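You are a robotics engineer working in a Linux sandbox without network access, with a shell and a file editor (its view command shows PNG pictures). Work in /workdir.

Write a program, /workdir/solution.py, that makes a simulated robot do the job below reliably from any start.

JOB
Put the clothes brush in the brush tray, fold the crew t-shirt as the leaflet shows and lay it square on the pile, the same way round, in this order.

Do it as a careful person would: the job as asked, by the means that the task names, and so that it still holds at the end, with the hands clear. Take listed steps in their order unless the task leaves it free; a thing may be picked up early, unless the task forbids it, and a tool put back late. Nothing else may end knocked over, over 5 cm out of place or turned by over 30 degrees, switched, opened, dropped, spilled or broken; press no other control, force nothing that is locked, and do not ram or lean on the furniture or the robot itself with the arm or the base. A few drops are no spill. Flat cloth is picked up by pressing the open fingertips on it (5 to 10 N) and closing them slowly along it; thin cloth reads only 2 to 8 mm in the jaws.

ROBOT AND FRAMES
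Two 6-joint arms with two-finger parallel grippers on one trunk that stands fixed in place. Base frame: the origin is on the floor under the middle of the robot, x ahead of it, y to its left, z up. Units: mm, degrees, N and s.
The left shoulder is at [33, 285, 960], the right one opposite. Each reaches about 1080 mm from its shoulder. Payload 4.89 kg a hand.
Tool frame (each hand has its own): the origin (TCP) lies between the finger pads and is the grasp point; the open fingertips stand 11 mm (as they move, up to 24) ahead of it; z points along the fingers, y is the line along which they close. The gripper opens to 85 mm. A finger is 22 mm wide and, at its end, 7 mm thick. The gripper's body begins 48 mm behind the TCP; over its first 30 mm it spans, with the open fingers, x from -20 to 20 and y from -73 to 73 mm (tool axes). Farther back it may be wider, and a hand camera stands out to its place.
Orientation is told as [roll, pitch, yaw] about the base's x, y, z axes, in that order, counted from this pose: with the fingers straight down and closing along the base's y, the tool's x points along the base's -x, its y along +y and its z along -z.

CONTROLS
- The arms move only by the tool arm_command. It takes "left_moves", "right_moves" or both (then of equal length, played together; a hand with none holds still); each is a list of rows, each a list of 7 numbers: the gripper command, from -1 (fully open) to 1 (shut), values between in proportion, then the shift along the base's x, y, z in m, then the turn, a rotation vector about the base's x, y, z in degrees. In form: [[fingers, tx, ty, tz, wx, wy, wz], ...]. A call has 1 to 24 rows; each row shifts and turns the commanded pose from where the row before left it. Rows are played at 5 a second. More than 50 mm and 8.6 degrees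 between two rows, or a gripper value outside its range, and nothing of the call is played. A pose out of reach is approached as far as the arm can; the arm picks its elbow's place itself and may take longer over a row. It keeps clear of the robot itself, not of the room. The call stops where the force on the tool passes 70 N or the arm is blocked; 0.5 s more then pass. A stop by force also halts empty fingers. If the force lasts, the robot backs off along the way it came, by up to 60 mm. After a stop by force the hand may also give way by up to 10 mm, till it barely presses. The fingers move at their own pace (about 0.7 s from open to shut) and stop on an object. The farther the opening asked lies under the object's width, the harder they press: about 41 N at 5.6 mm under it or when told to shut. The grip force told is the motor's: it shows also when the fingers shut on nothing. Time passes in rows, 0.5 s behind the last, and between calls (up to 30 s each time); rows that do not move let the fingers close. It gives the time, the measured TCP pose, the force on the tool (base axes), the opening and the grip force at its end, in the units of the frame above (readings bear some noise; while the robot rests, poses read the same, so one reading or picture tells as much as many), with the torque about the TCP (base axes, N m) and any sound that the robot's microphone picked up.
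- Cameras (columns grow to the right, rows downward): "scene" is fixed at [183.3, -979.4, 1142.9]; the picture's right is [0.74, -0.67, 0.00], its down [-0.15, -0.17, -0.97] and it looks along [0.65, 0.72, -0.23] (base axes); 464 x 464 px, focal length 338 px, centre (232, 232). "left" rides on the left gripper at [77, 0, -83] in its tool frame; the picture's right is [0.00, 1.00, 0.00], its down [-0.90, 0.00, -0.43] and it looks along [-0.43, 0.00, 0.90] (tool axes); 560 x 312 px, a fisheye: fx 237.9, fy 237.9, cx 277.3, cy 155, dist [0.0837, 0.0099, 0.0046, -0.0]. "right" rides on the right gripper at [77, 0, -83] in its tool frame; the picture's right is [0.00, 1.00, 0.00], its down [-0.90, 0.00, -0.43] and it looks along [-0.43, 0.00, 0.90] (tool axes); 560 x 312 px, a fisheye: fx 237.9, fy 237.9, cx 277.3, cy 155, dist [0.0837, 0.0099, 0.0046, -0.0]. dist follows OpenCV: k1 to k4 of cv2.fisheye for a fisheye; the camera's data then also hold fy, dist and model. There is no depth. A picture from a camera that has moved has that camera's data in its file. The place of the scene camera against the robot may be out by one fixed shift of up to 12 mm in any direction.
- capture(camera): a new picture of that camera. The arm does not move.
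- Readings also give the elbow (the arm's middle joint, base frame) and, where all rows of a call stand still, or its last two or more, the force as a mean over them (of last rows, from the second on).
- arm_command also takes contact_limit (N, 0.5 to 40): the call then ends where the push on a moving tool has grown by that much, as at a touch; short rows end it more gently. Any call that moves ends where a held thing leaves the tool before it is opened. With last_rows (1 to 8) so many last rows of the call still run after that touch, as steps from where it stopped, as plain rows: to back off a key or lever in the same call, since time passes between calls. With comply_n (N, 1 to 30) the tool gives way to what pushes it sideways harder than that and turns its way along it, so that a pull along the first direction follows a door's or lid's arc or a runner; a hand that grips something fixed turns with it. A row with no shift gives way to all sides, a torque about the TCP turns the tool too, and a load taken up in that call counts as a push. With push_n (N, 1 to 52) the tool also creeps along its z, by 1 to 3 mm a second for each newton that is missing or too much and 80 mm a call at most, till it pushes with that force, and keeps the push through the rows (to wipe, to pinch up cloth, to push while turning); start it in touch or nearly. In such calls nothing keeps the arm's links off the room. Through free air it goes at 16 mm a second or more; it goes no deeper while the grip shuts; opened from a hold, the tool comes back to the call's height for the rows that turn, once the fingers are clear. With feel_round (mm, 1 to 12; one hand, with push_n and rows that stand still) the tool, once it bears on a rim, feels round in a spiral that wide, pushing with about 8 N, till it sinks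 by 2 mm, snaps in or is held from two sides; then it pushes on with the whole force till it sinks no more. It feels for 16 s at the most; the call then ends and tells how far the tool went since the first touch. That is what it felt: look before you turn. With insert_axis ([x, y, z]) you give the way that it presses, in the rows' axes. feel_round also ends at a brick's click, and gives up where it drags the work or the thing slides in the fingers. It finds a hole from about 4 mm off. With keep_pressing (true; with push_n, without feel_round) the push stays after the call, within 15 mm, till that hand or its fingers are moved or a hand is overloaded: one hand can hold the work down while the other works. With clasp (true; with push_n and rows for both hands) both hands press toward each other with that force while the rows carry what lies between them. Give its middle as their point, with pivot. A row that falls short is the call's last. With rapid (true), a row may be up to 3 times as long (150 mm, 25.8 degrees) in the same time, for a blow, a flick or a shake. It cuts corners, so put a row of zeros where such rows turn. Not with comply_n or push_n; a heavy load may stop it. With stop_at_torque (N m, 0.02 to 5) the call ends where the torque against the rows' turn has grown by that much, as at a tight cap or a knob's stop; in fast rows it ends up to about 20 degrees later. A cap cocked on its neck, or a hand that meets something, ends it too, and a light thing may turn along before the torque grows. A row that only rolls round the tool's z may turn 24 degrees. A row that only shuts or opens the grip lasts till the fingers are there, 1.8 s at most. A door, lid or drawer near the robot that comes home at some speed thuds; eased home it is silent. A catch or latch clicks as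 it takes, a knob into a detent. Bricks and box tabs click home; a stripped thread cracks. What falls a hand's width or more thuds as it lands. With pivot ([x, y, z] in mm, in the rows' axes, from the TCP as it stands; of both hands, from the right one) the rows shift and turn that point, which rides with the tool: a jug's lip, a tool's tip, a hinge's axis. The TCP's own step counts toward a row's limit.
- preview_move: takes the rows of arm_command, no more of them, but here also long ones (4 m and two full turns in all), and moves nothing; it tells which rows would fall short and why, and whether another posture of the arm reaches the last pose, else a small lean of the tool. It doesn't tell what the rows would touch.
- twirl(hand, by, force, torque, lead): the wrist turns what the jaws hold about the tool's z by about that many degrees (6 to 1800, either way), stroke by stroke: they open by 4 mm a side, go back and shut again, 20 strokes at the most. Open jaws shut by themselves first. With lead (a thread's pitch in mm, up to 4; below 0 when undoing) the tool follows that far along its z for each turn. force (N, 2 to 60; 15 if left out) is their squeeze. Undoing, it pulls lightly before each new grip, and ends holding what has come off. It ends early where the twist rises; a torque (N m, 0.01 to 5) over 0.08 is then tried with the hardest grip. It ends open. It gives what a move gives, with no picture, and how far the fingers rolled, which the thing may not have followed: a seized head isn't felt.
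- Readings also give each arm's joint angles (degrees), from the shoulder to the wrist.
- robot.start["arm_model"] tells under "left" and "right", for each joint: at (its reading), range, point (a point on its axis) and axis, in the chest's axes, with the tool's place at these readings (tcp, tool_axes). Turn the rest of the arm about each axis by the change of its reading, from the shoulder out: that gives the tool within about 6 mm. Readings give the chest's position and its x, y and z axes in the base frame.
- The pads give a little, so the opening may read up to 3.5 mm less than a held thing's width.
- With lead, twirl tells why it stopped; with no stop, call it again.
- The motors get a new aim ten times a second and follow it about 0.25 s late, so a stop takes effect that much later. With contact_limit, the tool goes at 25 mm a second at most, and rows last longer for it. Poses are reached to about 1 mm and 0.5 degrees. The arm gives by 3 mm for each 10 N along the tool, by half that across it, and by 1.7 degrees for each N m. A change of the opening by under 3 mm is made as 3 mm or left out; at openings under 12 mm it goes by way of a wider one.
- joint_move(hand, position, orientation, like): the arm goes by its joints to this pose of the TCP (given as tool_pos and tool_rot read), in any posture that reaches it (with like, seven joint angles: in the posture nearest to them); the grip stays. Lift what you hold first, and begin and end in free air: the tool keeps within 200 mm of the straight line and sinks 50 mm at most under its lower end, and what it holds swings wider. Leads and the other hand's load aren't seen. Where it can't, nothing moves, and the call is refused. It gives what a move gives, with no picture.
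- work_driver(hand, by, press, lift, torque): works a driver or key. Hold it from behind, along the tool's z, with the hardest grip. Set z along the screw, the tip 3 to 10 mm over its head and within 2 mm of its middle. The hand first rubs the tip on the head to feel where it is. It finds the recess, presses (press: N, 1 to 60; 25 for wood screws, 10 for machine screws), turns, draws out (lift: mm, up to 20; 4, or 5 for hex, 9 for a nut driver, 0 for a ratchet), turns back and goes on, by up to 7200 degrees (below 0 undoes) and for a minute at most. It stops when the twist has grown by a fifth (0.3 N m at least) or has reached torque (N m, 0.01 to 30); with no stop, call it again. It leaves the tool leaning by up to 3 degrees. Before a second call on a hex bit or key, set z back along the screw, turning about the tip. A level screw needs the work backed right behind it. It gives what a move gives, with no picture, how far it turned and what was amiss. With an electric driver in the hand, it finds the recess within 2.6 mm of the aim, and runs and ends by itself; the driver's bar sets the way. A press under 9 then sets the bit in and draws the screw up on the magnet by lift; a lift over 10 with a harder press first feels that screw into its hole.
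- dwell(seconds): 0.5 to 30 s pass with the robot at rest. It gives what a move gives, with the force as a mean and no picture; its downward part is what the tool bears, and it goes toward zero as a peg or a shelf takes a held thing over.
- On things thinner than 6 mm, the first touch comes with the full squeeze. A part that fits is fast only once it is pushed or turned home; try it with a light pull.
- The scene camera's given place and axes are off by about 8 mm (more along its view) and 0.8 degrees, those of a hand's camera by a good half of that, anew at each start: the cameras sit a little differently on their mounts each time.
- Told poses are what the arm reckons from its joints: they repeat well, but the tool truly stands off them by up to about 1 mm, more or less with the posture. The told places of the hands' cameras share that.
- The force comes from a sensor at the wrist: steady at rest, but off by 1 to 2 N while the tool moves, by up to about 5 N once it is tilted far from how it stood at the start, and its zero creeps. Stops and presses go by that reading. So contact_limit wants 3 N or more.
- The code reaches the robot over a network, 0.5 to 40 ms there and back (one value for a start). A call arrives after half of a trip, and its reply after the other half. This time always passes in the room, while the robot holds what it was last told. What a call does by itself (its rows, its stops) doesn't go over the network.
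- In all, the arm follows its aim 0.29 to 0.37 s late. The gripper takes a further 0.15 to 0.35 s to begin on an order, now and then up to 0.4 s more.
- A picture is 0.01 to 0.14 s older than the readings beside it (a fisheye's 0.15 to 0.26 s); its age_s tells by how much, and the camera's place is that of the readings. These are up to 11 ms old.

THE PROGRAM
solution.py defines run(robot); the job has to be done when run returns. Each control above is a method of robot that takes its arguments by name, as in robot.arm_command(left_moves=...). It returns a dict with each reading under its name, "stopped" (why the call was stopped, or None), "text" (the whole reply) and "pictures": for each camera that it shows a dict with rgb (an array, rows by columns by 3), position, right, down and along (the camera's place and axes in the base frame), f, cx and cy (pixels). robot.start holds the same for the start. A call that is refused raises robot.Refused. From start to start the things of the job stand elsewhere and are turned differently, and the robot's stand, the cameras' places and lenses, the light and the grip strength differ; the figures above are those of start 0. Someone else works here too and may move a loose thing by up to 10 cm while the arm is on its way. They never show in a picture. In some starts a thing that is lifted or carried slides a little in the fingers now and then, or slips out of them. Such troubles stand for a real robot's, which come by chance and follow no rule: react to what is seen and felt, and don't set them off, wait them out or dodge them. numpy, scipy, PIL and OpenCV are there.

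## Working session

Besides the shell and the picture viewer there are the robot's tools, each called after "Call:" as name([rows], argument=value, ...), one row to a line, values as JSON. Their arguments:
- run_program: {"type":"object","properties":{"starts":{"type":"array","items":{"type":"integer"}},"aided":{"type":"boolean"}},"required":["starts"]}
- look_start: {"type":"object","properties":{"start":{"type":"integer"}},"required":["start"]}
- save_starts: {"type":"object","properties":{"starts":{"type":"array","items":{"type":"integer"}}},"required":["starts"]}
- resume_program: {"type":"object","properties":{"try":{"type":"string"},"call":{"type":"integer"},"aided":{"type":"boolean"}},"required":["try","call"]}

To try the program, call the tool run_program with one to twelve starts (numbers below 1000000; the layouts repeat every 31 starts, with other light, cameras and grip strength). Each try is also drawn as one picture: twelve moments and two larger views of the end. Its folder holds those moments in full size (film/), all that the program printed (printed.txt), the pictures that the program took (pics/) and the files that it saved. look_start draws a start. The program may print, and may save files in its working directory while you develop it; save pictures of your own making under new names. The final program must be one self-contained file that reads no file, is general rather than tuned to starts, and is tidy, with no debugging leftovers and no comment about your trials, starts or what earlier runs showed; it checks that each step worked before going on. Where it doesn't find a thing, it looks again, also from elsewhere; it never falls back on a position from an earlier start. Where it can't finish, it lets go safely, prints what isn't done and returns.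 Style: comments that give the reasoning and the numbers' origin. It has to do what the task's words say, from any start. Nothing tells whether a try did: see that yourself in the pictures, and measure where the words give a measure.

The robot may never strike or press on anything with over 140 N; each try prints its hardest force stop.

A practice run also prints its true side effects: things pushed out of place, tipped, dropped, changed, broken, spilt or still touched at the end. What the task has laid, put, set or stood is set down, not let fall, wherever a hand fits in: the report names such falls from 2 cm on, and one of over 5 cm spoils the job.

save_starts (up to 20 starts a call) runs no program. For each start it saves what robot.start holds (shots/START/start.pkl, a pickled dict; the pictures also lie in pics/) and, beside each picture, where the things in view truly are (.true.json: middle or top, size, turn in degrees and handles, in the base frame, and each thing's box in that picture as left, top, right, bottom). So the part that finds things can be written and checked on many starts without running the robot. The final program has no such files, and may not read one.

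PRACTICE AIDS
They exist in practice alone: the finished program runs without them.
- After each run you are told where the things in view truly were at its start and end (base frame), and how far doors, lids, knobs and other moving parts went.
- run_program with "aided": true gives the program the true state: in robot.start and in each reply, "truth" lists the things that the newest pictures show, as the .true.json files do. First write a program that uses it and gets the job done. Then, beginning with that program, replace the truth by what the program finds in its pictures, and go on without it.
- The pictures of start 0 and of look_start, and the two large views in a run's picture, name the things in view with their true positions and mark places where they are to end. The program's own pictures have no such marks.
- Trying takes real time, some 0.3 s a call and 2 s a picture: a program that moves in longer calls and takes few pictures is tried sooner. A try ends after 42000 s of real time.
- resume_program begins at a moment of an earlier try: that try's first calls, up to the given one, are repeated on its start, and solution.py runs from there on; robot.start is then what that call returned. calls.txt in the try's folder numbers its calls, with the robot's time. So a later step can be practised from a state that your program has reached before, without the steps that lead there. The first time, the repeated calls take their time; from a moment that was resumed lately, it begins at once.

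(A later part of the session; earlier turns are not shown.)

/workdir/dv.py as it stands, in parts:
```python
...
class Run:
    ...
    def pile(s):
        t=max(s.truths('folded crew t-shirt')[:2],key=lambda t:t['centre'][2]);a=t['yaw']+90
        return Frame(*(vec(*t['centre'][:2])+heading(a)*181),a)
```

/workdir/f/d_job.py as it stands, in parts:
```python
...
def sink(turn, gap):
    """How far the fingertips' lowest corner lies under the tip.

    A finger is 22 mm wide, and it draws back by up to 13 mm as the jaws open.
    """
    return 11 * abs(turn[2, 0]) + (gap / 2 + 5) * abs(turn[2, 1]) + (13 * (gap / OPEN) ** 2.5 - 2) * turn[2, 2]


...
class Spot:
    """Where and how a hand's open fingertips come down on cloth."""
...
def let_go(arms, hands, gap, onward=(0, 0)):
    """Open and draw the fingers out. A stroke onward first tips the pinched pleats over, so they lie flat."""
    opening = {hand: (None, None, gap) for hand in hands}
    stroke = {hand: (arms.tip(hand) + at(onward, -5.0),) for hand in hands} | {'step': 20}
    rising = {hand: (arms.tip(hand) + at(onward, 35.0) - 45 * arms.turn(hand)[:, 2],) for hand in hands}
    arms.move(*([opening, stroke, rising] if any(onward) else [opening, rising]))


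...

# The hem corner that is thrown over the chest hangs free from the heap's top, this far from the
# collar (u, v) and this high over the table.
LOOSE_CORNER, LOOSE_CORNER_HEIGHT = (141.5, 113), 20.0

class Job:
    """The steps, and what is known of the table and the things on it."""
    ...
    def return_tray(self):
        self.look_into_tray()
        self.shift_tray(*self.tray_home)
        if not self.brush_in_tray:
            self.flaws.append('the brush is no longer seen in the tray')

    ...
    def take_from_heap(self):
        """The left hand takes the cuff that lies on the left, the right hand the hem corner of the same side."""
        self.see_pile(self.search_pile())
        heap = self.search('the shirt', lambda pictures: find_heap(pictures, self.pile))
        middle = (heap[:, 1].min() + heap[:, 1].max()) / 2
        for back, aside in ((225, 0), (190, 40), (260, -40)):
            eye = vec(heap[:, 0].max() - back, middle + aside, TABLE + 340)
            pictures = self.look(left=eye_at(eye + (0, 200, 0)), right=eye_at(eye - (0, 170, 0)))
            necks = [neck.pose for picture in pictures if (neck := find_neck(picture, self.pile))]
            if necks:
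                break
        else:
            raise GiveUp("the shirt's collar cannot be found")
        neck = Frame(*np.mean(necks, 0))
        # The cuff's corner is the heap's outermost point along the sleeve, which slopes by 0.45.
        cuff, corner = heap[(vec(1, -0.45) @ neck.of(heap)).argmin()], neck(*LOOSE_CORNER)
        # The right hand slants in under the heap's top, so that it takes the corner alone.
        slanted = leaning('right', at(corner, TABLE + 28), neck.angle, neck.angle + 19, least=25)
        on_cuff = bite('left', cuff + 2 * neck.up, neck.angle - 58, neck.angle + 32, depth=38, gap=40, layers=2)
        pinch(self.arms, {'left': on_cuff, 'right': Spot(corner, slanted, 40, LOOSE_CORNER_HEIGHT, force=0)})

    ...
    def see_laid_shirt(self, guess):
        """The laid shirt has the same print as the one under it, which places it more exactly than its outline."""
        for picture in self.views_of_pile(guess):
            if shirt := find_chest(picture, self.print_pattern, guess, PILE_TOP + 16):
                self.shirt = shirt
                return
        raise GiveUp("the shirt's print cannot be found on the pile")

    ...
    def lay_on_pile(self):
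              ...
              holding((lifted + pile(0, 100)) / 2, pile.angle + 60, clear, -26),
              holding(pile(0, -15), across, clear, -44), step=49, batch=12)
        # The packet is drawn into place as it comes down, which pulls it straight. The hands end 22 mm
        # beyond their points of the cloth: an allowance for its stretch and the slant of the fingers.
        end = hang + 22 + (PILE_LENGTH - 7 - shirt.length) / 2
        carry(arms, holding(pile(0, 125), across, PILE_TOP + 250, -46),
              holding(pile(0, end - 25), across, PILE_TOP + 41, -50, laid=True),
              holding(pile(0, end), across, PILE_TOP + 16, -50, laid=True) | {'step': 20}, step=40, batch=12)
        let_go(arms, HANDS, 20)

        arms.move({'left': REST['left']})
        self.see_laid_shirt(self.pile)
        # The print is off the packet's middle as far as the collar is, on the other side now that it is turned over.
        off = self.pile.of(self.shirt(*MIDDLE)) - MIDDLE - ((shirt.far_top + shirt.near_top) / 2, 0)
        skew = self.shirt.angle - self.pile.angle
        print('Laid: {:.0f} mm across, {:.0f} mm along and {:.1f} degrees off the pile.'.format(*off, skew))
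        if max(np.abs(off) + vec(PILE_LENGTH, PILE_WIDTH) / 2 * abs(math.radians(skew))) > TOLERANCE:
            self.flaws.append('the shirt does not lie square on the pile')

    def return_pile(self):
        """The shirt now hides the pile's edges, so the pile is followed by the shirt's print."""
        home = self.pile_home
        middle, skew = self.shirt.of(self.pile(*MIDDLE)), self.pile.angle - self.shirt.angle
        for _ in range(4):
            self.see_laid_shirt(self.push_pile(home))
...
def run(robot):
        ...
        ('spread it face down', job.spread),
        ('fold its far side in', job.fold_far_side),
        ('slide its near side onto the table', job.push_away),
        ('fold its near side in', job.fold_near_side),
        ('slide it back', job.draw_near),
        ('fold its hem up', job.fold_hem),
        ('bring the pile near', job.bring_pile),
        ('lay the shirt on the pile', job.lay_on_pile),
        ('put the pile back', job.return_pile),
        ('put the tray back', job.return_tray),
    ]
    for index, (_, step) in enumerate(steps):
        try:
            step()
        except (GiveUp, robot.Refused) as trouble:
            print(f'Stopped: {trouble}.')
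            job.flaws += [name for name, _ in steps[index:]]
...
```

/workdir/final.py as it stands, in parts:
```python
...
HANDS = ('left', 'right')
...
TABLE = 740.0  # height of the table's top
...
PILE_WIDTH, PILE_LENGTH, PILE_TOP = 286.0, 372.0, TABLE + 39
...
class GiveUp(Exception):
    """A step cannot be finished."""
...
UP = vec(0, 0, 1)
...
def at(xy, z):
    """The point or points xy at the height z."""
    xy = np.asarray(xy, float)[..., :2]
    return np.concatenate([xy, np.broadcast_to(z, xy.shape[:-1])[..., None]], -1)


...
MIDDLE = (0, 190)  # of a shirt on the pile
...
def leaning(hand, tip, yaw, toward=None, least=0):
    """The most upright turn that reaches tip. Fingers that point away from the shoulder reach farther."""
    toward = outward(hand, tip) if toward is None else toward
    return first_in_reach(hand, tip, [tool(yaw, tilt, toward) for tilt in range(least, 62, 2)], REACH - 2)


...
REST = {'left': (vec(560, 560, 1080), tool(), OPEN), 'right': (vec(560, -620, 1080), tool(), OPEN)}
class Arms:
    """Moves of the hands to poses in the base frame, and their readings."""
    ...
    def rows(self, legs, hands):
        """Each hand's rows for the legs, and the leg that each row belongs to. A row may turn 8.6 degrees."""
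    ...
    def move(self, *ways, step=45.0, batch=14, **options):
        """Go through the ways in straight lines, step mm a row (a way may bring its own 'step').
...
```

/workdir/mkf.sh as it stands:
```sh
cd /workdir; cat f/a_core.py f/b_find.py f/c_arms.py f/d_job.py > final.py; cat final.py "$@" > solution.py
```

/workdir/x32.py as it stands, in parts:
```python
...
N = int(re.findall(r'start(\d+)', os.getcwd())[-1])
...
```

View /workdir/v/a.png

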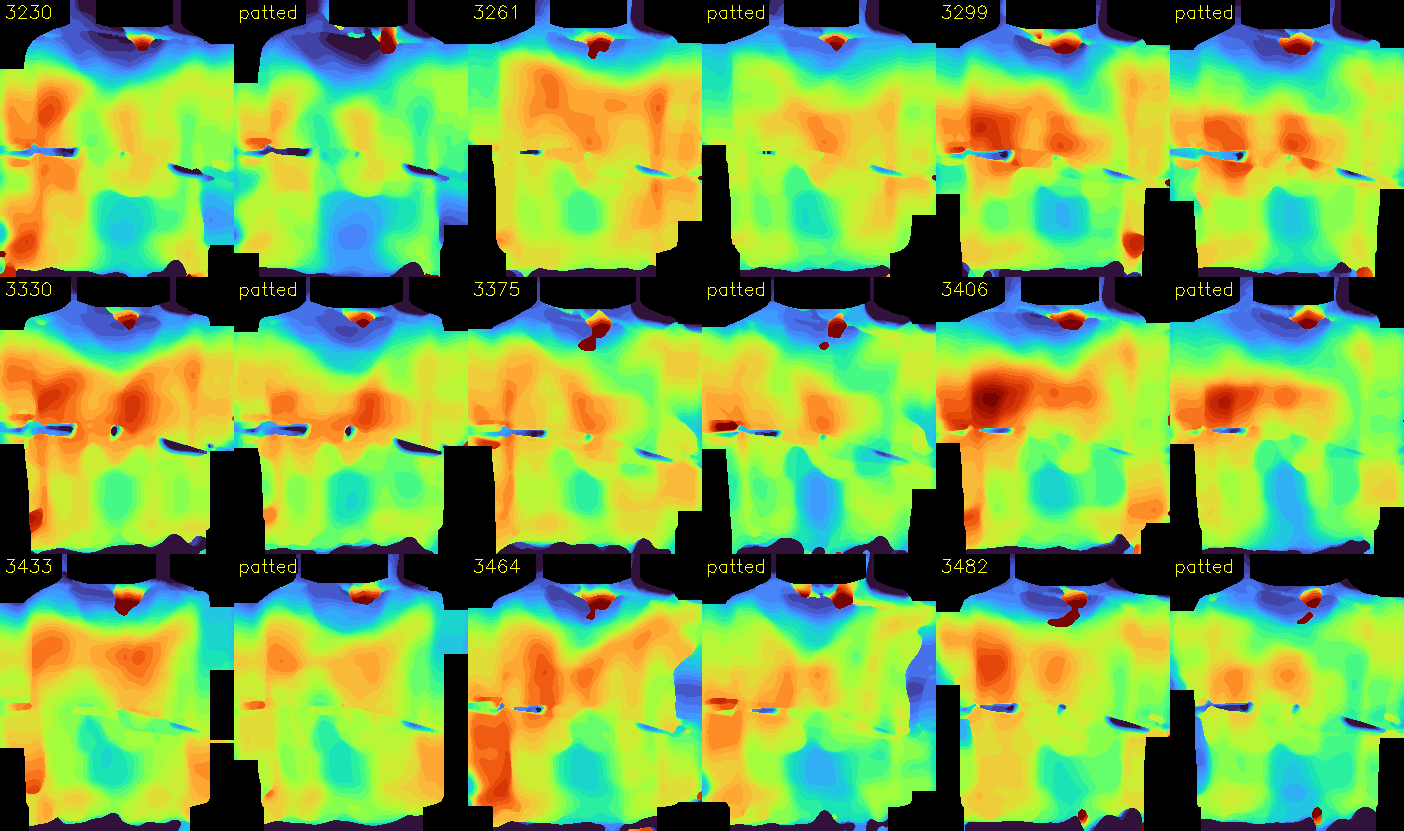

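```bash
cd /workdir && python3 - <<'E'
p='f/d_job.py';s=open(p).read()
def rep(a,b):
    global s
    assert s.count(a)==1,(a,s.count(a));s=s.replace(a,b)
rep("""LOOSE_CORNER, LOOSE_CORNER_HEIGHT = (141.5, 113), 20.0""","""LOOSE_CORNER, LOOSE_CORNER_HEIGHT = (141.5, 113), 27.0""")
rep("""        slanted = leaning('right', at(corner, TABLE + 28), neck.angle, neck.angle + 19, least=25)
""","""        slanted = leaning('right', at(corner, TABLE + LOOSE_CORNER_HEIGHT), neck.angle, neck.angle + 19, least=25)
        on_corner = Spot(corner, slanted, 40, LOOSE_CORNER_HEIGHT - sink(slanted, 40), force=0)
""")
rep("""{'left': on_cuff, 'right': Spot(corner, slanted, 40, LOOSE_CORNER_HEIGHT, force=0)})""","""{'left': on_cuff, 'right': on_corner})""")
rep("""guess, PILE_TOP + 16):
                self.shirt""","""guess, PILE_TOP + LAID_THICKNESS):
                self.shirt""")
rep("""# The hem corner that is thrown""","""# Newly folded, the shirt is thicker than those that have lain on the pile.
LAID_THICKNESS = 23.0

# The hem corner that is thrown""")
rep("""        let_go(arms, HANDS, 20)

        arms.move({'left': REST['left']})
        self.see_laid_shirt(self.pile)
""","""        let_go(arms, HANDS, 20)
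        arms.move({'left': REST['left']})

    def pat_flat(self):
        \"\"\"The sleeves' layers make a low hump across the chest: press it down, then see how the shirt lies.\"\"\"
        arms, gap = self.arms, 46
        # With the jaws half as wide as the step between pats, the fingertips come down evenly spaced.
        for point in ((92, 165), (0, 165), (-92, 165), (-92, 125), (0, 125), (92, 125)):
            turn = leaning('right', at(self.pile(*point), PILE_TOP + 4), self.pile.angle)
            # 4 mm over the shirt below, they bear with about 10 N.
            tip = at(self.pile(*point), PILE_TOP + 4 + sink(turn, gap))
            arms.move({'right': (tip + 65 * UP, turn, gap)}, {'right': (tip + 8 * UP,), 'step': 25}, {'right': (tip,)})
            arms.move({'right': (tip + 65 * UP,)})

        self.see_laid_shirt(self.pile)
""")
rep("""        ('put the pile back', job.return_pile),""","""        ('pat it flat', job.pat_flat),
        ('put the pile back', job.return_pile),""")
open(p,'w').write(s)
E
sh mkf.sh; awk 'length>120' final.py; cat mk.py | head -60; time python3 mk.py 3720 3726 | tail -20
```

```text
# mk.py starts... : mock dry run of solution.py
import sys
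ns=[int(a) for a in sys.argv[1:]];sys.argv=['x']
exec(open('/workdir/eq.py').read().split("if __name__")[0].replace("open('mock.py')","open('/workdir/mock.py')").replace("np.zeros(len(pts))+2","(np.array([10,25,36,49.]) if len(pts)==4 else np.zeros(len(pts))+2)"))
for n in ns:
    b=play('/workdir/solution.py',n,1);print(n,len(b.track),b.l['t'])
Folded: 275 mm wide at the collar, 279 at the crease, 360 long.Traceback (most recent call last):
  File "/workdir/mk.py", line 6, in <module>
    b=play('/workdir/solution.py',n,1);print(n,len(b.track),b.l['t'])
  File "<string>", line 45, in play
  File "/workdir/solution.py", line 1450, in return_pile
    self.see_laid_shirt(self.push_pile(home))
                        ~~~~~~~~~~~~~~^^^^^^
  File "/workdir/solution.py", line 1370, in push_pile
    arms.move(pose(0, back=24, up=90), pose(0, back=24))
    ~~~~~~~~~^^^^^^^^^^^^^^^^^^^^^^^^^^^^^^^^^^^^^^^^^^^
  File "/workdir/solution.py", line 742, in move
    legs, stop = self.play(legs, hands, batch, options)
                 ~~~~~~~~~^^^^^^^^^^^^^^^^^^^^^^^^^^^^^
  File "/workdir/solution.py", line 723, in play
    stop = self.command({hand: rows[hand][part[0]:part[-1] + 1] for hand in hands}, options)
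  File "/workdir/solution.py", line 709, in command
    self.now = self.robot.arm_command(**{hand + '_moves': moves for hand, moves in rows.items()}, **options)
               ~~~~~~~~~~~~~~~~~~~~~~^^^^^^^^^^^^^^^^^^^^^^^^^^^^^^^^^^^^^^^^^^^^^^^^^^^^^^^^^^^^^^^^^^^^^^^
  File "<string>", line 9, in arm_command
  File "<string>", line 25, in arm_command
  File "/workdir/oldlib.py", line 54, in stretch
    a=math.atan2(w[1],w[0])+(1 if h=='left' else -1)*math.asin(134/r)
                                                     ~~~~~~~~~^^^^^^^
ValueError: math domain error

real	0m2.051s
user	0m2.154s
sys	0m0.078s
```

```bash
cd /workdir && cat eq.py; cat mock.py | head -60
```

```text
# compare the motions of the run-026 program and the final one, with the finders stubbed
import sys
args=sys.argv[1:];sys.argv=sys.argv[:1]
exec(open('mock.py').read())
import types,io,contextlib
class Rec(M):
    def __init__(s,n): super().__init__(n); s.track=[]
    def arm_command(s,**k):
        r=super().arm_command(**k); r['stopped']=None
        for h in HANDS:
            if s.l[h+'_finger_gap']<3: r[h+'_finger_gap']=s.l[h+'_finger_gap']=s.shut
        s.track.append((s.step,np.r_[r['left_tool_pos'],r['left_tool_rot'],r['left_finger_gap'],r['right_tool_pos'],r['right_tool_rot'],r['right_finger_gap']],len(k.get('left_moves') or k.get('right_moves'))));return r
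def play(path,n,new):
    d=f'/tmp/mock/x_start{n}';os.makedirs(d,exist_ok=True);os.chdir(d)
    G={};exec(compile(open(path).read(),path,'exec'),G)
    r=Rec(n);r.shut=6.;T={t['name']:t for t in r.start['truth']}
    c=T['orange crew t-shirt']['centre'];dx,dy=round(c[0]-845),round(c[1]-15);b=T['clothes brush']['centre']
    F,vec=G['Frame'],G['vec'];pile=F.about(vec(b[0]+14,b[1]-12),(0,181),(-10,0,13)[n%3])
    G['find_pile']=lambda *a:pile;G['fit_pile']=lambda p,g:g
    G['find_heap']=lambda *a:np.array([[650+dx,-310+dy],[1052+dx,100+dy],[815+dx,370+dy]],float)
    G['find_neck']=lambda *a:F(1051+dx,59+dy,1.3);G['edge_offsets']=lambda pic,pts,*a:np.zeros(len(pts))+2;G['chest']=lambda *a:None
    G['Arms'].picture=lambda s,h:None
    G['mount_error']=lambda *a:np.zeros(6);G['find_table']=lambda p:(600.+dx,650.+dy)
    tray=types.SimpleNamespace(centre=vec(725+dx,345+dy),angle=97.,size=vec(180,95));G['find_tray']=lambda *a:types.SimpleNamespace(**vars(job.tray or tray))
    st={'top':vec(b[0],b[1],812),'a':12.}
    G['find_brush']=lambda *a:(st['top'].copy(),st['a']);G['Job'].free_spot=lambda s,p:vec(700,-100)
    old=G['Job'].set_brush_down
    def sbd(s,hand,spot,angle,*a):
        old(s,hand,spot,angle,*a);st['top']=vec(*spot[:2],775);st['a']=angle
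    G['Job'].set_brush_down=sbd
    job=G['Job'](r)
    if new:
        G['fit_outline']=lambda pics,g,*a,**k:(g,1);G['find_chest']=lambda p,pa,g,z:g
        steps=[job.survey,job.stow_brush,job.park_tray,lambda:(job.take_from_heap(),job.spread()),job.fold_far_side,job.push_away,job.fold_near_side,job.draw_near,job.fold_hem,job.bring_pile,job.lay_on_pile,job.return_pile,job.return_tray,job.leave]
    else:
        G['fit_outline']=lambda pics,o,g,*a,**k:(np.array(g,float),None,np.zeros(3));G['find_chest']=lambda p,pa,g,z:(g,1)
        for k in('fit_stack','scene','logtruth','log'):G[k]=lambda *a:None
        G['Job'].inspect=lambda s:None;G['V'].update(sweep=45,slant=60,cuff=-70,toe=0);P={}
        def ch(f):
            def g():P['p']=f(P['p'])
            return g
        def park():P['home']=job.tray.centre.copy(),job.tray.angle;job.shift_tray(vec(job.edge+115,job.left_end-50),180)
        steps=[job.survey,job.stow_brush,park,lambda:(job.locate_pile(),P.update(p=job.spread())),*map(ch,(job.fold_far_side,job.push_far,job.fold_near_side,job.draw_near,job.fold_hem,job.bring_pile,job.turn_over,job.return_pile)),lambda:(job.look_into_tray(),job.shift_tray(*P['home']))]
    for i,f in enumerate(steps):
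        r.step=i;r.shut=42. if i==1 else 6.;f()
    return r
if __name__=='__main__':
  np.set_printoptions(precision=0,suppress=True,linewidth=200)
  for n in map(int,args):
    a,b=play('/workdir/sol_026.py',n,0),play('/workdir/final.py',n,1);print('== start',n,a.l['t'],b.l['t'])
    for i in range(14):
        A,B=[[t for t in r.track if t[0]==i] for r in(a,b)]
        if len(A)==len(B): print(i,len(A),'max diff per call',np.array([np.abs(x[1]-y[1]).max() for x,y in zip(A,B)]),'rows',[y[2]-x[2] for x,y in zip(A,B) if x[2]!=y[2]])
        else: print(i,len(A),len(B),'nearest',np.array([min(np.abs(x[1]-y[1]).max() for x in A or B) for y in B]))
import sys,os,pickle,json,runpy,numpy as np
from oldlib import *
class Refused(Exception):pass
class M:
    Refused=Refused
    def __init__(s,n):
        s.start=pickle.load(open(f'/workdir/shots/{n%31}/start.pkl','rb'));T={}
        for c in('scene','left','right'):
            for t in json.load(open(f'/workdir/shots/{n%31}/pics/000_{c}.true.json'))['things']:T[t['name']]=t
        T.setdefault('folded crew t-shirt',dict(name='folded crew t-shirt',centre=[T['clothes brush']['centre'][0]+15,T['clothes brush']['centre'][1]-5,770],yaw=-90));s.start['truth']=list(T.values());s.l=dict(s.start);s.l['text']=''
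    def capture(s,camera): return dict(truth=s.start['truth'],pictures={camera:s.start['pictures'][camera]})
    def dwell(s,seconds): s.l['t']+=seconds;return dict(s.l)
    def arm_command(s,**k):
        n=0
        for h in HANDS:
            rows=k.get(h+'_moves')
            if rows is None: continue
            assert 1<=len(rows)<=24 and n in(0,len(rows));n=len(rows)
            p=np.array(s.l[h+'_tool_pos'],float);R=rpy(*s.l[h+'_tool_rot']);m=3 if k.get('rapid') else 1
            for r in rows:
                r=np.array(r,float);assert r.shape==(7,) and abs(r[0])<=1 and np.linalg.norm(r[1:4])<=.05*m and np.linalg.norm(r[4:])<=8.6*m,r
                p=p+r[1:4]*1000;R=Rot.from_rotvec(r[4:],degrees=True).as_matrix()@R
                Y=(2*np.degrees(np.arctan2(*Rot.from_matrix(R@np.diag([-1.,1,-1])).as_quat()[2:]))-np.degrees(np.arctan2(*(p-BASE[h])[1::-1]))+180)%360-180
                if abs(Y)>158: print('!!ROLL',h,p.round(),round(Y))
                if stretch(h,p,R)>812: print('!!REACH',h,p.round(),round(stretch(h,p,R)))
            s.l[h+'_tool_pos']=p.round(1).tolist();s.l[h+'_tool_rot']=to_rpy(R).round(1).tolist();s.l[h+'_finger_gap']=max(2.3,round((1-r[0])*42.5,1))
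        s.l['t']=round(s.l['t']+n*.2+.5,1);return dict(s.l)
for n in map(int,sys.argv[1:]):
    d=f'/tmp/mock/x_start{n}';os.makedirs(d,exist_ok=True);os.chdir(d);print('== start',n)
    runpy.run_path('/workdir/solution.py')['run'](M(n))
```

```bash
cd /workdir && sed -i 's/job.lay_on_pile,job.return_pile/job.lay_on_pile,job.pat_flat,job.return_pile/' eq.py && python3 mk.py $(seq 3720 3750) 2>&1 | grep -v -e Folded -e Laid | tr '\n' ';' | cut -c1-2500; cmp final.py solution.py && echo same
```

```text
Traceback (most recent call last):;  File "/workdir/mk.py", line 6, in <module>;    b=play('/workdir/solution.py',n,1);print(n,len(b.track),b.l['t']);  File "<string>", line 45, in play;  File "/workdir/solution.py", line 1439, in pat_flat;    off = self.pile.of(self.shirt(*MIDDLE)) - MIDDLE - ((shirt.far_top + shirt.near_top) / 2, 0);                                                         ^^^^^;NameError: name 'shirt' is not defined. Did you mean: 'self.shirt'?;
same
```

```bash
cd /workdir && python3 - <<'E'
p='f/d_job.py';s=open(p).read()
def rep(a,b):
    global s
    assert s.count(a)==1,(a,s.count(a));s=s.replace(a,b)
rep("arms, gap = self.arms, 46\n","arms, packet, gap = self.arms, self.shirt, 46\n")
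rep("- MIDDLE - ((shirt.far_top + shirt.near_top) / 2, 0)","- MIDDLE - ((packet.far_top + packet.near_top) / 2, 0)")
open(p,'w').write(s)
E
sh mkf.sh; awk 'length>120' final.py; python3 -m pyflakes final.py 2>&1 | head; python3 mk.py $(seq 3720 3750) 2>&1 | grep -v -e Folded -e Laid | tr '\n' ';' | cut -c1-2500; cmp final.py solution.py && echo same
```

```text
python3.13: No module named pyflakes
3720 181 277.5;3721 179 274.3;3722 180 275.2;3723 179 274.3;3724 179 275.3;3725 180 276.0;3726 179 276.1;3727 181 277.9;3728 180 274.8;3729 179 275.5;3730 179 274.3;3731 180 275.4;3732 179 274.3;3733 179 275.3;3734 180 276.2;3735 179 274.9;3736 179 275.5;3737 180 275.8;3738 181 277.9;3739 181 277.7;3740 180 275.8;3741 179 274.5;3742 180 276.8;!!REACH right [ 956.   56. 1005.] 817;3743 180 275.8;3744 179 275.3;3745 181 278.1;3746 180 275.4;3747 179 275.7;3748 181 277.5;3749 182 278.6;3750 179 275.7;
same
```

```bash
cd /workdir && cat > x33.py <<'E'


# ---- dev: experiment 033, emulated brush drops
import os, re
N = int(re.findall(r'start(\d+)', os.getcwd())[-1])
def log(*a):
    with open('log.txt', 'a') as f: print(*a, file=f)
PLAN = [('right', 1, .25), ('right', 1, .5), ('right', 1, .75), ('left', 1, .3), ('left', 1, .6), ('left', 1, .9),
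        ('left', 2, .25), ('left', 2, .45), ('left', 2, .6), ('left', 2, .8), ('right', 1, .4), ('left', 1, .45)][N // 31 % 12]
STATE = {'n': 0, 'done': False}
_command = Arms.command
def command(self, rows, options):
    hand, which, part = PLAN
    if not STATE['done'] and hand in rows and 28 < self.gap(hand) < 50 and rows[hand][0][0] > 0.99 \
            and np.hypot(*np.sum(rows[hand], 0)[1:3]) > 0.03:
        STATE['n'] += 1
        if STATE['n'] == which:
            STATE['done'] = True
            moves = rows[hand]; k = max(1, round(len(moves) * part))
            _command(self, {hand: moves[:k]}, {})
            log('drop', PLAN, self.now['t'], self.now[hand + '_tool_pos'])
            _command(self, {hand: [[-0.3, 0, 0, 0, 0, 0, 0]] * 3}, {})
            _command(self, {hand: [[1, 0, 0, 0, 0, 0, 0]]}, {})
            self.now = {**self.now, 'stopped': 'what was held has left the tool'}
            return self.now['stopped']
    return _command(self, rows, options)
Arms.command = command
def take_from_heap(self):
    log('in tray', self.brush_in_tray, self.arms.now['t'])
    self.return_tray()
    raise GiveUp('test ends here')
Job.take_from_heap = take_from_heap
E
sh mkf.sh x33.py; python3 -c "
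L=[0,9,1,6,2,23,13,10,18,20,27,11]
print([ (132+i)*31+l for i,l in enumerate(L)], [((132+i))%12 for i in range(12)])"
```

```text
[4092, 4132, 4155, 4191, 4218, 4270, 4291, 4319, 4358, 4391, 4429, 4444] [0, 1, 2, 3, 4, 5, 6, 7, 8, 9, 10, 11]
```

Call:
run_program(starts=[4092,4132,4155,4191,4218,4270,4291,4319,4358,4391,4429,4444], aided=true)

```text
start 4092: the program ran to its end; ended at 118 s after 81 calls; force stops 0; side effects: none; picture: runs/033_start4092/film.png
truly, at the start (base frame, mm): clothes brush middle [821.0, -484.0, 796.0], turned -78.0 degrees; crew tray top [726.0, 347.0, 744.0], turned 8.0 degrees; orange crew t-shirt middle [845.0, 15.0, 749.0], its own corners (two of the hem, then the upper outer ends) [[927.0, -86.0, 775.0], [772.0, 81.0, 765.0], [892.0, -300.0, 741.0], [832.0, 367.0, 741.0]], the middle of its top edge [1032.0, 58.0, 742.0], 50% lying open; brush tray middle [726.0, 347.0, 751.0], turned 8.0 degrees; folded crew t-shirt middle [833.0, -496.0, 769.0], turned -88.0 degrees; folded crew t-shirt middle [838.0, -491.0, 749.0], turned -91.0 degrees
truly, at the end (base frame, mm): clothes brush middle [726.0, 340.0, 760.0], turned -172.0 degrees; crew tray top [723.0, 349.0, 744.0], turned 8.0 degrees; orange crew t-shirt middle [845.0, 15.0, 749.0], its own corners (two of the hem, then the upper outer ends) [[927.0, -86.0, 775.0], [772.0, 81.0, 765.0], [892.0, -300.0, 741.0], [832.0, 367.0, 741.0]], the middle of its top edge [1032.0, 58.0, 742.0], 50% lying open; folded crew t-shirt middle [833.0, -496.0, 769.0], turned -88.0 degrees; brush tray middle [723.0, 349.0, 751.0], turned 8.0 degrees
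Stopped: test ends here.
Not done: take the shirt up; spread it face down; fold its far side in; slide its near side onto the table; fold its near side in; slide it back; fold its hem up; bring the pile near; lay the shirt on the pile; pat it flat; put the pile back; put the tray back.

start 4132: the program ran to its end; ended at 157 s after 105 calls; force stops 0; side effects: none; picture: runs/033_start4132/film.png
truly, at the start (base frame, mm): clothes brush middle [833.0, -436.0, 796.0], turned -76.0 degrees; crew tray top [684.0, 375.0, 744.0], turned 11.0 degrees; orange crew t-shirt middle [845.0, 65.0, 749.0], its own corners (two of the hem, then the upper outer ends) [[927.0, -36.0, 775.0], [772.0, 131.0, 765.0], [892.0, -250.0, 741.0], [832.0, 417.0, 741.0]], the middle of its top edge [1032.0, 108.0, 742.0], 50% lying open; brush tray middle [684.0, 375.0, 751.0], turned 11.0 degrees
truly, at the end (base frame, mm): clothes brush middle [687.0, 358.0, 760.0], turned 11.0 degrees; crew tray top [684.0, 375.0, 744.0], turned 11.0 degrees; orange crew t-shirt middle [845.0, 65.0, 749.0], its own corners (two of the hem, then the upper outer ends) [[927.0, -36.0, 775.0], [772.0, 131.0, 765.0], [891.0, -249.0, 741.0], [832.0, 417.0, 741.0]], the middle of its top edge [1032.0, 108.0, 742.0], 50% lying open; brush tray middle [684.0, 375.0, 751.0], turned 11.0 degrees
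Stopped: the brush does not get into the tray.
Not done: put the brush in the tray; slide the tray aside; take the shirt up; spread it face down; fold its far side in; slide its near side onto the table; fold its near side in; slide it back; fold its hem up; bring the pile near; lay the shirt on the pile; pat it flat; put the pile back; put the tray back.

start 4155: the program ran to its end; ended at 104 s after 71 calls; force stops 0; side effects: none; picture: runs/033_start4155/film.png
truly, at the start (base frame, mm): clothes brush middle [838.0, -384.0, 796.0], turned -85.0 degrees; crew tray top [698.0, 391.0, 744.0], turned -21.0 degrees; orange crew t-shirt middle [845.0, 115.0, 749.0], its own corners (two of the hem, then the upper outer ends) [[927.0, 14.0, 775.0], [772.0, 181.0, 765.0], [892.0, -200.0, 741.0], [832.0, 467.0, 741.0]], the middle of its top edge [1032.0, 158.0, 742.0], 50% lying open; brush tray middle [698.0, 391.0, 751.0], turned -21.0 degrees
truly, at the end (base frame, mm): clothes brush middle [692.0, 386.0, 760.0], turned 158.0 degrees; crew tray top [699.0, 392.0, 744.0], turned -21.0 degrees; orange crew t-shirt middle [845.0, 115.0, 749.0], its own corners (two of the hem, then the upper outer ends) [[927.0, 14.0, 775.0], [772.0, 181.0, 765.0], [892.0, -200.0, 741.0], [832.0, 467.0, 741.0]], the middle of its top edge [1032.0, 158.0, 742.0], 50% lying open; brush tray middle [699.0, 392.0, 751.0], turned -21.0 degrees
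Stopped: test ends here.
Not done: take the shirt up; spread it face down; fold its far side in; slide its near side onto the table; fold its near side in; slide it back; fold its hem up; bring the pile near; lay the shirt on the pile; pat it flat; put the pile back; put the tray back.

start 4191: the program ran to its end; ended at 155 s after 103 calls; force stops 0; side effects: none; picture: runs/033_start4191/film.png
truly, at the start (base frame, mm): clothes brush middle [890.0, -364.0, 796.0], turned -67.0 degrees; crew tray top [753.0, 386.0, 744.0], turned -7.0 degrees; orange crew t-shirt middle [895.0, 165.0, 749.0], its own corners (two of the hem, then the upper outer ends) [[977.0, 64.0, 775.0], [822.0, 231.0, 765.0], [942.0, -150.0, 741.0], [882.0, 517.0, 741.0]], the middle of its top edge [1082.0, 208.0, 742.0], 50% lying open; brush tray middle [753.0, 386.0, 751.0], turned -7.0 degrees
truly, at the end (base frame, mm): clothes brush middle [758.0, 379.0, 760.0], turned 175.0 degrees; crew tray top [756.0, 387.0, 744.0], turned -7.0 degrees; orange crew t-shirt middle [895.0, 165.0, 749.0], its own corners (two of the hem, then the upper outer ends) [[977.0, 64.0, 775.0], [822.0, 231.0, 765.0], [942.0, -150.0, 741.0], [883.0, 517.0, 741.0]], the middle of its top edge [1082.0, 208.0, 742.0], 50% lying open; brush tray middle [756.0, 387.0, 751.0], turned -7.0 degrees
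Stopped: test ends here.
Not done: take the shirt up; spread it face down; fold its far side in; slide its near side onto the table; fold its near side in; slide it back; fold its hem up; bring the pile near; lay the shirt on the pile; pat it flat; put the pile back; put the tray back.

start 4218: the program ran to its end; ended at 176 s after 125 calls; force stops 0; side effects: none; picture: runs/033_start4218/film.png
truly, at the start (base frame, mm): clothes brush middle [843.0, -310.0, 796.0], turned -86.0 degrees; crew tray top [677.0, 456.0, 744.0], turned -1.0 degrees; orange crew t-shirt middle [845.0, 215.0, 749.0], its own corners (two of the hem, then the upper outer ends) [[927.0, 114.0, 775.0], [772.0, 281.0, 765.0], [892.0, -100.0, 741.0], [833.0, 567.0, 741.0]], the middle of its top edge [1032.0, 258.0, 742.0], 50% lying open; brush tray middle [677.0, 456.0, 751.0], turned -1.0 degrees
truly, at the end (base frame, mm): clothes brush middle [670.0, 436.0, 760.0], turned 4.0 degrees; crew tray top [686.0, 456.0, 744.0], turned -1.0 degrees; orange crew t-shirt middle [845.0, 214.0, 749.0], its own corners (two of the hem, then the upper outer ends) [[927.0, 114.0, 775.0], [771.0, 280.0, 766.0], [892.0, -100.0, 741.0], [833.0, 567.0, 741.0]], the middle of its top edge [1032.0, 258.0, 742.0], 50% lying open; brush tray middle [686.0, 456.0, 751.0], turned -1.0 degrees; tile leaflet middle [650.0, -932.0, 873.0], turned 0.0 degrees
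Stopped: the tray cannot be found.
Not done: put the brush in the tray; slide the tray aside; take the shirt up; spread it face down; fold its far side in; slide its near side onto the table; fold its near side in; slide it back; fold its hem up; bring the pile near; lay the shirt on the pile; pat it flat; put the pile back; put the tray back.

start 4270: the program ran to its end; ended at 128 s after 86 calls; force stops 0; side effects: none; picture: runs/033_start4270/film.png
truly, at the start (base frame, mm): clothes brush middle [876.0, -315.0, 796.0], turned -75.0 degrees; crew tray top [746.0, 529.0, 744.0], turned -17.0 degrees; orange crew t-shirt middle [895.0, 215.0, 749.0], its own corners (two of the hem, then the upper outer ends) [[977.0, 114.0, 775.0], [822.0, 281.0, 765.0], [942.0, -100.0, 741.0], [883.0, 567.0, 741.0]], the middle of its top edge [1082.0, 258.0, 742.0], 50% lying open; brush tray middle [746.0, 529.0, 751.0], turned -17.0 degrees
truly, at the end (base frame, mm): clothes brush middle [747.0, 518.0, 760.0], turned 163.0 degrees; crew tray top [748.0, 526.0, 744.0], turned -17.0 degrees; orange crew t-shirt middle [895.0, 215.0, 749.0], its own corners (two of the hem, then the upper outer ends) [[977.0, 114.0, 775.0], [821.0, 288.0, 760.0], [942.0, -100.0, 741.0], [883.0, 567.0, 741.0]], the middle of its top edge [1082.0, 258.0, 742.0], 50% lying open; brush tray middle [748.0, 526.0, 751.0], turned -17.0 degrees; tile leaflet middle [700.0, -932.0, 873.0], turned 0.0 degrees
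Stopped: test ends here.
Not done: take the shirt up; spread it face down; fold its far side in; slide its near side onto the table; fold its near side in; slide it back; fold its hem up; bring the pile near; lay the shirt on the pile; pat it flat; put the pile back; put the tray back.

start 4291: the program ran to its end; ended at 73 s after 60 calls; force stops 0; side effects: crew brush was dropped, not set down; picture: runs/033_start4291/film.png
truly, at the start (base frame, mm): clothes brush middle [910.0, -349.0, 796.0], turned -76.0 degrees; crew tray top [736.0, 390.0, 744.0], turned -1.0 degrees; orange crew t-shirt middle [895.0, 165.0, 749.0], its own corners (two of the hem, then the upper outer ends) [[977.0, 64.0, 775.0], [822.0, 231.0, 765.0], [942.0, -150.0, 741.0], [882.0, 517.0, 741.0]], the middle of its top edge [1082.0, 208.0, 742.0], 50% lying open; brush tray middle [736.0, 390.0, 751.0], turned -1.0 degrees
truly, at the end (base frame, mm): clothes brush middle [757.0, 273.0, 761.0], turned -108.0 degrees; crew tray top [735.0, 392.0, 744.0], turned -1.0 degrees; orange crew t-shirt middle [895.0, 165.0, 749.0], its own corners (two of the hem, then the upper outer ends) [[977.0, 63.0, 775.0], [823.0, 235.0, 758.0], [942.0, -150.0, 741.0], [882.0, 517.0, 741.0]], the middle of its top edge [1082.0, 208.0, 742.0], 50% lying open; brush tray middle [735.0, 392.0, 751.0], turned -1.0 degrees
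Stopped: the tray cannot be found.
Not done: put the brush in the tray; slide the tray aside; take the shirt up; spread it face down; fold its far side in; slide its near side onto the table; fold its near side in; slide it back; fold its hem up; bring the pile near; lay the shirt on the pile; pat it flat; put the pile back; put the tray back.

start 4319: the program ran to its end; ended at 93 s after 74 calls; force stops 0; side effects: crew brush was dropped, not set down; picture: runs/033_start4319/film.png
truly, at the start (base frame, mm): clothes brush middle [876.0, -371.0, 796.0], turned -83.0 degrees; crew tray top [755.0, 383.0, 744.0], turned -20.0 degrees; orange crew t-shirt middle [895.0, 115.0, 749.0], its own corners (two of the hem, then the upper outer ends) [[977.0, 14.0, 775.0], [822.0, 181.0, 765.0], [942.0, -200.0, 741.0], [882.0, 467.0, 741.0]], the middle of its top edge [1082.0, 158.0, 742.0], 50% lying open; brush tray middle [755.0, 383.0, 751.0], turned -20.0 degrees
truly, at the end (base frame, mm): clothes brush middle [764.0, 234.0, 760.0], turned -132.0 degrees; crew tray top [755.0, 383.0, 744.0], turned -20.0 degrees; orange crew t-shirt middle [895.0, 115.0, 749.0], its own corners (two of the hem, then the upper outer ends) [[977.0, 14.0, 775.0], [822.0, 180.0, 755.0], [942.0, -200.0, 741.0], [883.0, 467.0, 741.0]], the middle of its top edge [1082.0, 158.0, 742.0], 50% lying open; brush tray middle [755.0, 383.0, 751.0], turned -20.0 degrees
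Stopped: the tray cannot be found.
Not done: put the brush in the tray; slide the tray aside; take the shirt up; spread it face down; fold its far side in; slide its near side onto the table; fold its near side in; slide it back; fold its hem up; bring the pile near; lay the shirt on the pile; pat it flat; put the pile back; put the tray back.

start 4358: the program ran to its end; ended at 79 s after 61 calls; force stops 0; side effects: crew brush was dropped, not set down; picture: runs/033_start4358/film.png
truly, at the start (base frame, mm): clothes brush middle [853.0, -477.0, 796.0], turned -81.0 degrees; crew tray top [727.0, 351.0, 744.0], turned 7.0 degrees; orange crew t-shirt middle [845.0, 15.0, 749.0], its own corners (two of the hem, then the upper outer ends) [[927.0, -86.0, 775.0], [772.0, 81.0, 765.0], [892.0, -299.0, 741.0], [832.0, 368.0, 741.0]], the middle of its top edge [1032.0, 59.0, 742.0], 50% lying open; brush tray middle [727.0, 351.0, 751.0], turned 7.0 degrees
truly, at the end (base frame, mm): clothes brush middle [749.0, 289.0, 773.0], turned -79.0 degrees; crew tray top [727.0, 351.0, 744.0], turned 7.0 degrees; orange crew t-shirt middle [845.0, 15.0, 749.0], its own corners (two of the hem, then the upper outer ends) [[927.0, -86.0, 775.0], [772.0, 81.0, 765.0], [892.0, -299.0, 741.0], [832.0, 368.0, 741.0]], the middle of its top edge [1032.0, 59.0, 742.0], 50% lying open; brush tray middle [727.0, 351.0, 751.0], turned 7.0 degrees
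Stopped: the tray cannot be found.
Not done: put the brush in the tray; slide the tray aside; take the shirt up; spread it face down; fold its far side in; slide its near side onto the table; fold its near side in; slide it back; fold its hem up; bring the pile near; lay the shirt on the pile; pat it flat; put the pile back; put the tray back.

start 4391: the program ran to its end; ended at 134 s after 87 calls; force stops 0; side effects: none; picture: runs/033_start4391/film.png
truly, at the start (base frame, mm): clothes brush middle [830.0, -426.0, 796.0], turned -81.0 degrees; crew tray top [705.0, 331.0, 744.0], turned 7.0 degrees; orange crew t-shirt middle [845.0, 65.0, 749.0], its own corners (two of the hem, then the upper outer ends) [[927.0, -36.0, 775.0], [772.0, 131.0, 765.0], [892.0, -250.0, 741.0], [832.0, 417.0, 741.0]], the middle of its top edge [1032.0, 108.0, 742.0], 50% lying open; brush tray middle [705.0, 331.0, 751.0], turned 7.0 degrees
truly, at the end (base frame, mm): clothes brush middle [708.0, 320.0, 760.0], turned 8.0 degrees; crew tray top [706.0, 332.0, 744.0], turned 7.0 degrees; orange crew t-shirt middle [845.0, 65.0, 749.0], its own corners (two of the hem, then the upper outer ends) [[927.0, -36.0, 775.0], [772.0, 131.0, 765.0], [892.0, -250.0, 741.0], [832.0, 417.0, 741.0]], the middle of its top edge [1032.0, 108.0, 742.0], 50% lying open; brush tray middle [706.0, 332.0, 751.0], turned 7.0 degrees
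Stopped: test ends here.
Not done: take the shirt up; spread it face down; fold its far side in; slide its near side onto the table; fold its near side in; slide it back; fold its hem up; bring the pile near; lay the shirt on the pile; pat it flat; put the pile back; put the tray back.

start 4429: the program ran to its end; ended at 120 s after 84 calls; force stops 0; side effects: none; picture: runs/033_start4429/film.png
truly, at the start (base frame, mm): clothes brush middle [882.0, -360.0, 796.0], turned -85.0 degrees; crew tray top [720.0, 358.0, 744.0], turned 3.0 degrees; orange crew t-shirt middle [895.0, 165.0, 749.0], its own corners (two of the hem, then the upper outer ends) [[977.0, 64.0, 775.0], [822.0, 231.0, 765.0], [942.0, -150.0, 741.0], [882.0, 517.0, 741.0]], the middle of its top edge [1082.0, 208.0, 742.0], 50% lying open; brush tray middle [720.0, 358.0, 751.0], turned 3.0 degrees
truly, at the end (base frame, mm): clothes brush middle [727.0, 354.0, 760.0], turned -176.0 degrees; crew tray top [722.0, 361.0, 744.0], turned 3.0 degrees; orange crew t-shirt middle [895.0, 165.0, 749.0], its own corners (two of the hem, then the upper outer ends) [[977.0, 64.0, 775.0], [822.0, 231.0, 765.0], [942.0, -150.0, 741.0], [882.0, 517.0, 741.0]], the middle of its top edge [1082.0, 208.0, 742.0], 50% lying open; brush tray middle [722.0, 361.0, 751.0], turned 3.0 degrees
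Stopped: test ends here.
Not done: take the shirt up; spread it face down; fold its far side in; slide its near side onto the table; fold its near side in; slide it back; fold its hem up; bring the pile near; lay the shirt on the pile; pat it flat; put the pile back; put the tray back.

start 4444: the program ran to its end; ended at 125 s after 86 calls; force stops 0; side effects: none; picture: runs/033_start4444/film.png
truly, at the start (base frame, mm): clothes brush middle [845.0, -322.0, 796.0], turned -64.0 degrees; crew tray top [680.0, 484.0, 744.0], turned -3.0 degrees; orange crew t-shirt middle [845.0, 215.0, 749.0], its own corners (two of the hem, then the upper outer ends) [[927.0, 114.0, 775.0], [772.0, 281.0, 765.0], [892.0, -100.0, 741.0], [833.0, 567.0, 741.0]], the middle of its top edge [1032.0, 258.0, 742.0], 50% lying open; brush tray middle [680.0, 484.0, 751.0], turned -3.0 degrees
truly, at the end (base frame, mm): clothes brush middle [702.0, 476.0, 760.0], turned 177.0 degrees; crew tray top [679.0, 488.0, 744.0], turned -3.0 degrees; orange crew t-shirt middle [845.0, 215.0, 749.0], its own corners (two of the hem, then the upper outer ends) [[928.0, 114.0, 775.0], [772.0, 281.0, 766.0], [892.0, -100.0, 741.0], [833.0, 567.0, 741.0]], the middle of its top edge [1032.0, 258.0, 742.0], 50% lying open; brush tray middle [679.0, 488.0, 751.0], turned -3.0 degrees; tile leaflet middle [650.0, -932.0, 873.0], turned 0.0 degrees
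Stopped: test ends here.
Not done: take the shirt up; spread it face down; fold its far side in; slide its near side onto the table; fold its near side in; slide it back; fold its hem up; bring the pile near; lay the shirt on the pile; pat it flat; put the pile back; put the tray back.
```

```bash
cd /workdir; for d in runs/033_*; do echo $d $(cat $d/log.txt | tr '\n' ' '); done; cat mont.py; for s in 4132 4218 4291 4319 4358; do echo $s; ls runs/033_start$s/pics | grep png | tr '\n' ' '; echo; done
```

```text
runs/033_start4092 drop ('right', 1, 0.25) 25.3 [805.6, -397.9, 862.8] in tray True 101.2
runs/033_start4132 drop ('right', 1, 0.5) 26.6 [737.7, -303.3, 862.9]
runs/033_start4155 drop ('right', 1, 0.75) 25.6 [691.9, -182.8, 863.1] in tray True 85.7
runs/033_start4191 drop ('left', 1, 0.3) 51.5 [767.4, -51.9, 895.9] in tray True 136.0
runs/033_start4218 drop ('left', 1, 0.6) 52.1 [710.4, 141.9, 930.5]
runs/033_start4270 drop ('left', 1, 0.9) 54.1 [786.6, 326.1, 963.2] in tray True 109.1
runs/033_start4291 drop ('left', 2, 0.25) 53.3 [770.4, 225.1, 962.3]
runs/033_start4319 drop ('left', 2, 0.45) 72.8 [782.2, 237.6, 961.9]
runs/033_start4358 drop ('left', 2, 0.6) 58.0 [742.4, 307.7, 962.8]
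runs/033_start4391 drop ('left', 2, 0.8) 56.5 [708.2, 324.6, 923.9] in tray True 113.5
runs/033_start4429 drop ('right', 1, 0.4) 24.9 [815.2, -256.2, 862.1] in tray True 102.3
runs/033_start4444 drop ('left', 1, 0.45) 49.2 [718.2, 77.4, 912.9] in tray True 106.3
import sys,cv2,numpy as np
def mont(ims,cols,path,labels=None,scale=1):
    ims=[cv2.resize(i,None,fx=scale,fy=scale,interpolation=cv2.INTER_AREA if scale<1 else cv2.INTER_CUBIC) if scale!=1 else i.copy() for i in ims]
    h=max(i.shape[0] for i in ims);w=max(i.shape[1] for i in ims)
    rows=(len(ims)+cols-1)//cols
    M=np.zeros((rows*h,cols*w,3),np.uint8)
    for k,i in enumerate(ims):
        if i.ndim==2:i=cv2.cvtColor(i,cv2.COLOR_GRAY2BGR)
        if labels: 
            cv2.putText(i,str(labels[k]),(4,18),0,0.6,(0,0,0),4);cv2.putText(i,str(labels[k]),(4,18),0,0.6,(0,255,255),1)
        M[k//cols*h:k//cols*h+i.shape[0],k%cols*w:k%cols*w+i.shape[1]]=i
    cv2.imwrite(path,M)
if __name__=='__main__':
    out,cols,scale=sys.argv[1],int(sys.argv[2]),float(sys.argv[3])
    fs=sys.argv[4:]
    mont([cv2.imread(f) for f in fs],cols,out,[f.split('/')[-1][:-4] for f in fs],scale)
4132
000_left.png 000_right.png 000_scene.png 002_left.png 003_right.png 006_left.png 007_right.png 009_left.png 010_right.png 012_left.png 013_right.png 016_left.png 017_right.png 019_left.png 020_right.png 024_right.png 039_left.png 040_right.png 044_right.png 058_left.png 059_right.png 063_left.png 071_left.png 079_left.png 081_left.png 082_right.png 086_left.png 091_left.png 094_left.png 095_right.png 099_left.png 103_left.png 106_left.png 107_right.png 111_left.png 115_left.png 118_left.png 119_right.png 122_left.png 127_left.png 
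4218
000_left.png 000_right.png 000_scene.png 002_left.png 003_right.png 006_left.png 007_right.png 009_left.png 010_right.png 012_left.png 013_right.png 016_left.png 017_right.png 019_left.png 020_right.png 024_right.png 037_left.png 038_right.png 042_left.png 057_left.png 059_left.png 060_right.png 064_left.png 072_left.png 074_left.png 076_left.png 086_left.png 088_left.png 089_right.png 093_left.png 101_left.png 103_left.png 104_right.png 106_left.png 107_right.png 111_left.png 118_left.png 121_left.png 122_right.png 124_left.png 125_right.png 128_left.png 139_left.png 141_left.png 142_right.png 145_left.png 146_right.png 148_left.png 149_right.png 
4291
000_left.png 000_right.png 000_scene.png 002_left.png 003_right.png 006_left.png 007_right.png 009_left.png 010_right.png 012_left.png 013_right.png 016_left.png 017_right.png 019_left.png 020_right.png 024_right.png 037_left.png 038_right.png 043_left.png 051_left.png 061_left.png 063_left.png 064_right.png 066_left.png 067_right.png 070_left.png 071_right.png 
4319
000_left.png 000_right.png 000_scene.png 002_left.png 003_right.png 006_left.png 007_right.png 009_left.png 010_right.png 012_left.png 013_right.png 015_left.png 016_right.png 019_left.png 020_right.png 024_right.png 036_left.png 037_right.png 041_right.png 054_left.png 055_right.png 060_left.png 068_left.png 077_left.png 080_left.png 081_right.png 083_left.png 084_right.png 087_left.png 088_right.png 
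4358
000_left.png 000_right.png 000_scene.png 002_left.png 003_right.png 006_left.png 007_right.png 009_left.png 010_right.png 012_left.png 013_right.png 016_left.png 017_right.png 019_left.png 020_right.png 024_right.png 039_left.png 040_right.png 044_left.png 052_left.png 062_left.png 064_left.png 065_right.png 067_left.png 068_right.png 071_left.png 072_right.png 
```

```bash
cd /workdir && R=runs/033_start; python3 mont.py v/a.png 3 1 ${R}4132/pics/{079,091,127}_left.png ${R}4218/pics/{076,101,139}_left.png ${R}4291/pics/061_left.png ${R}4319/pics/077_left.png ${R}4358/pics/062_left.png ${R}4291/pics/063_left.png ${R}4319/pics/080_left.png ${R}4358/pics/064_left.png
```

```text
(no output)
```

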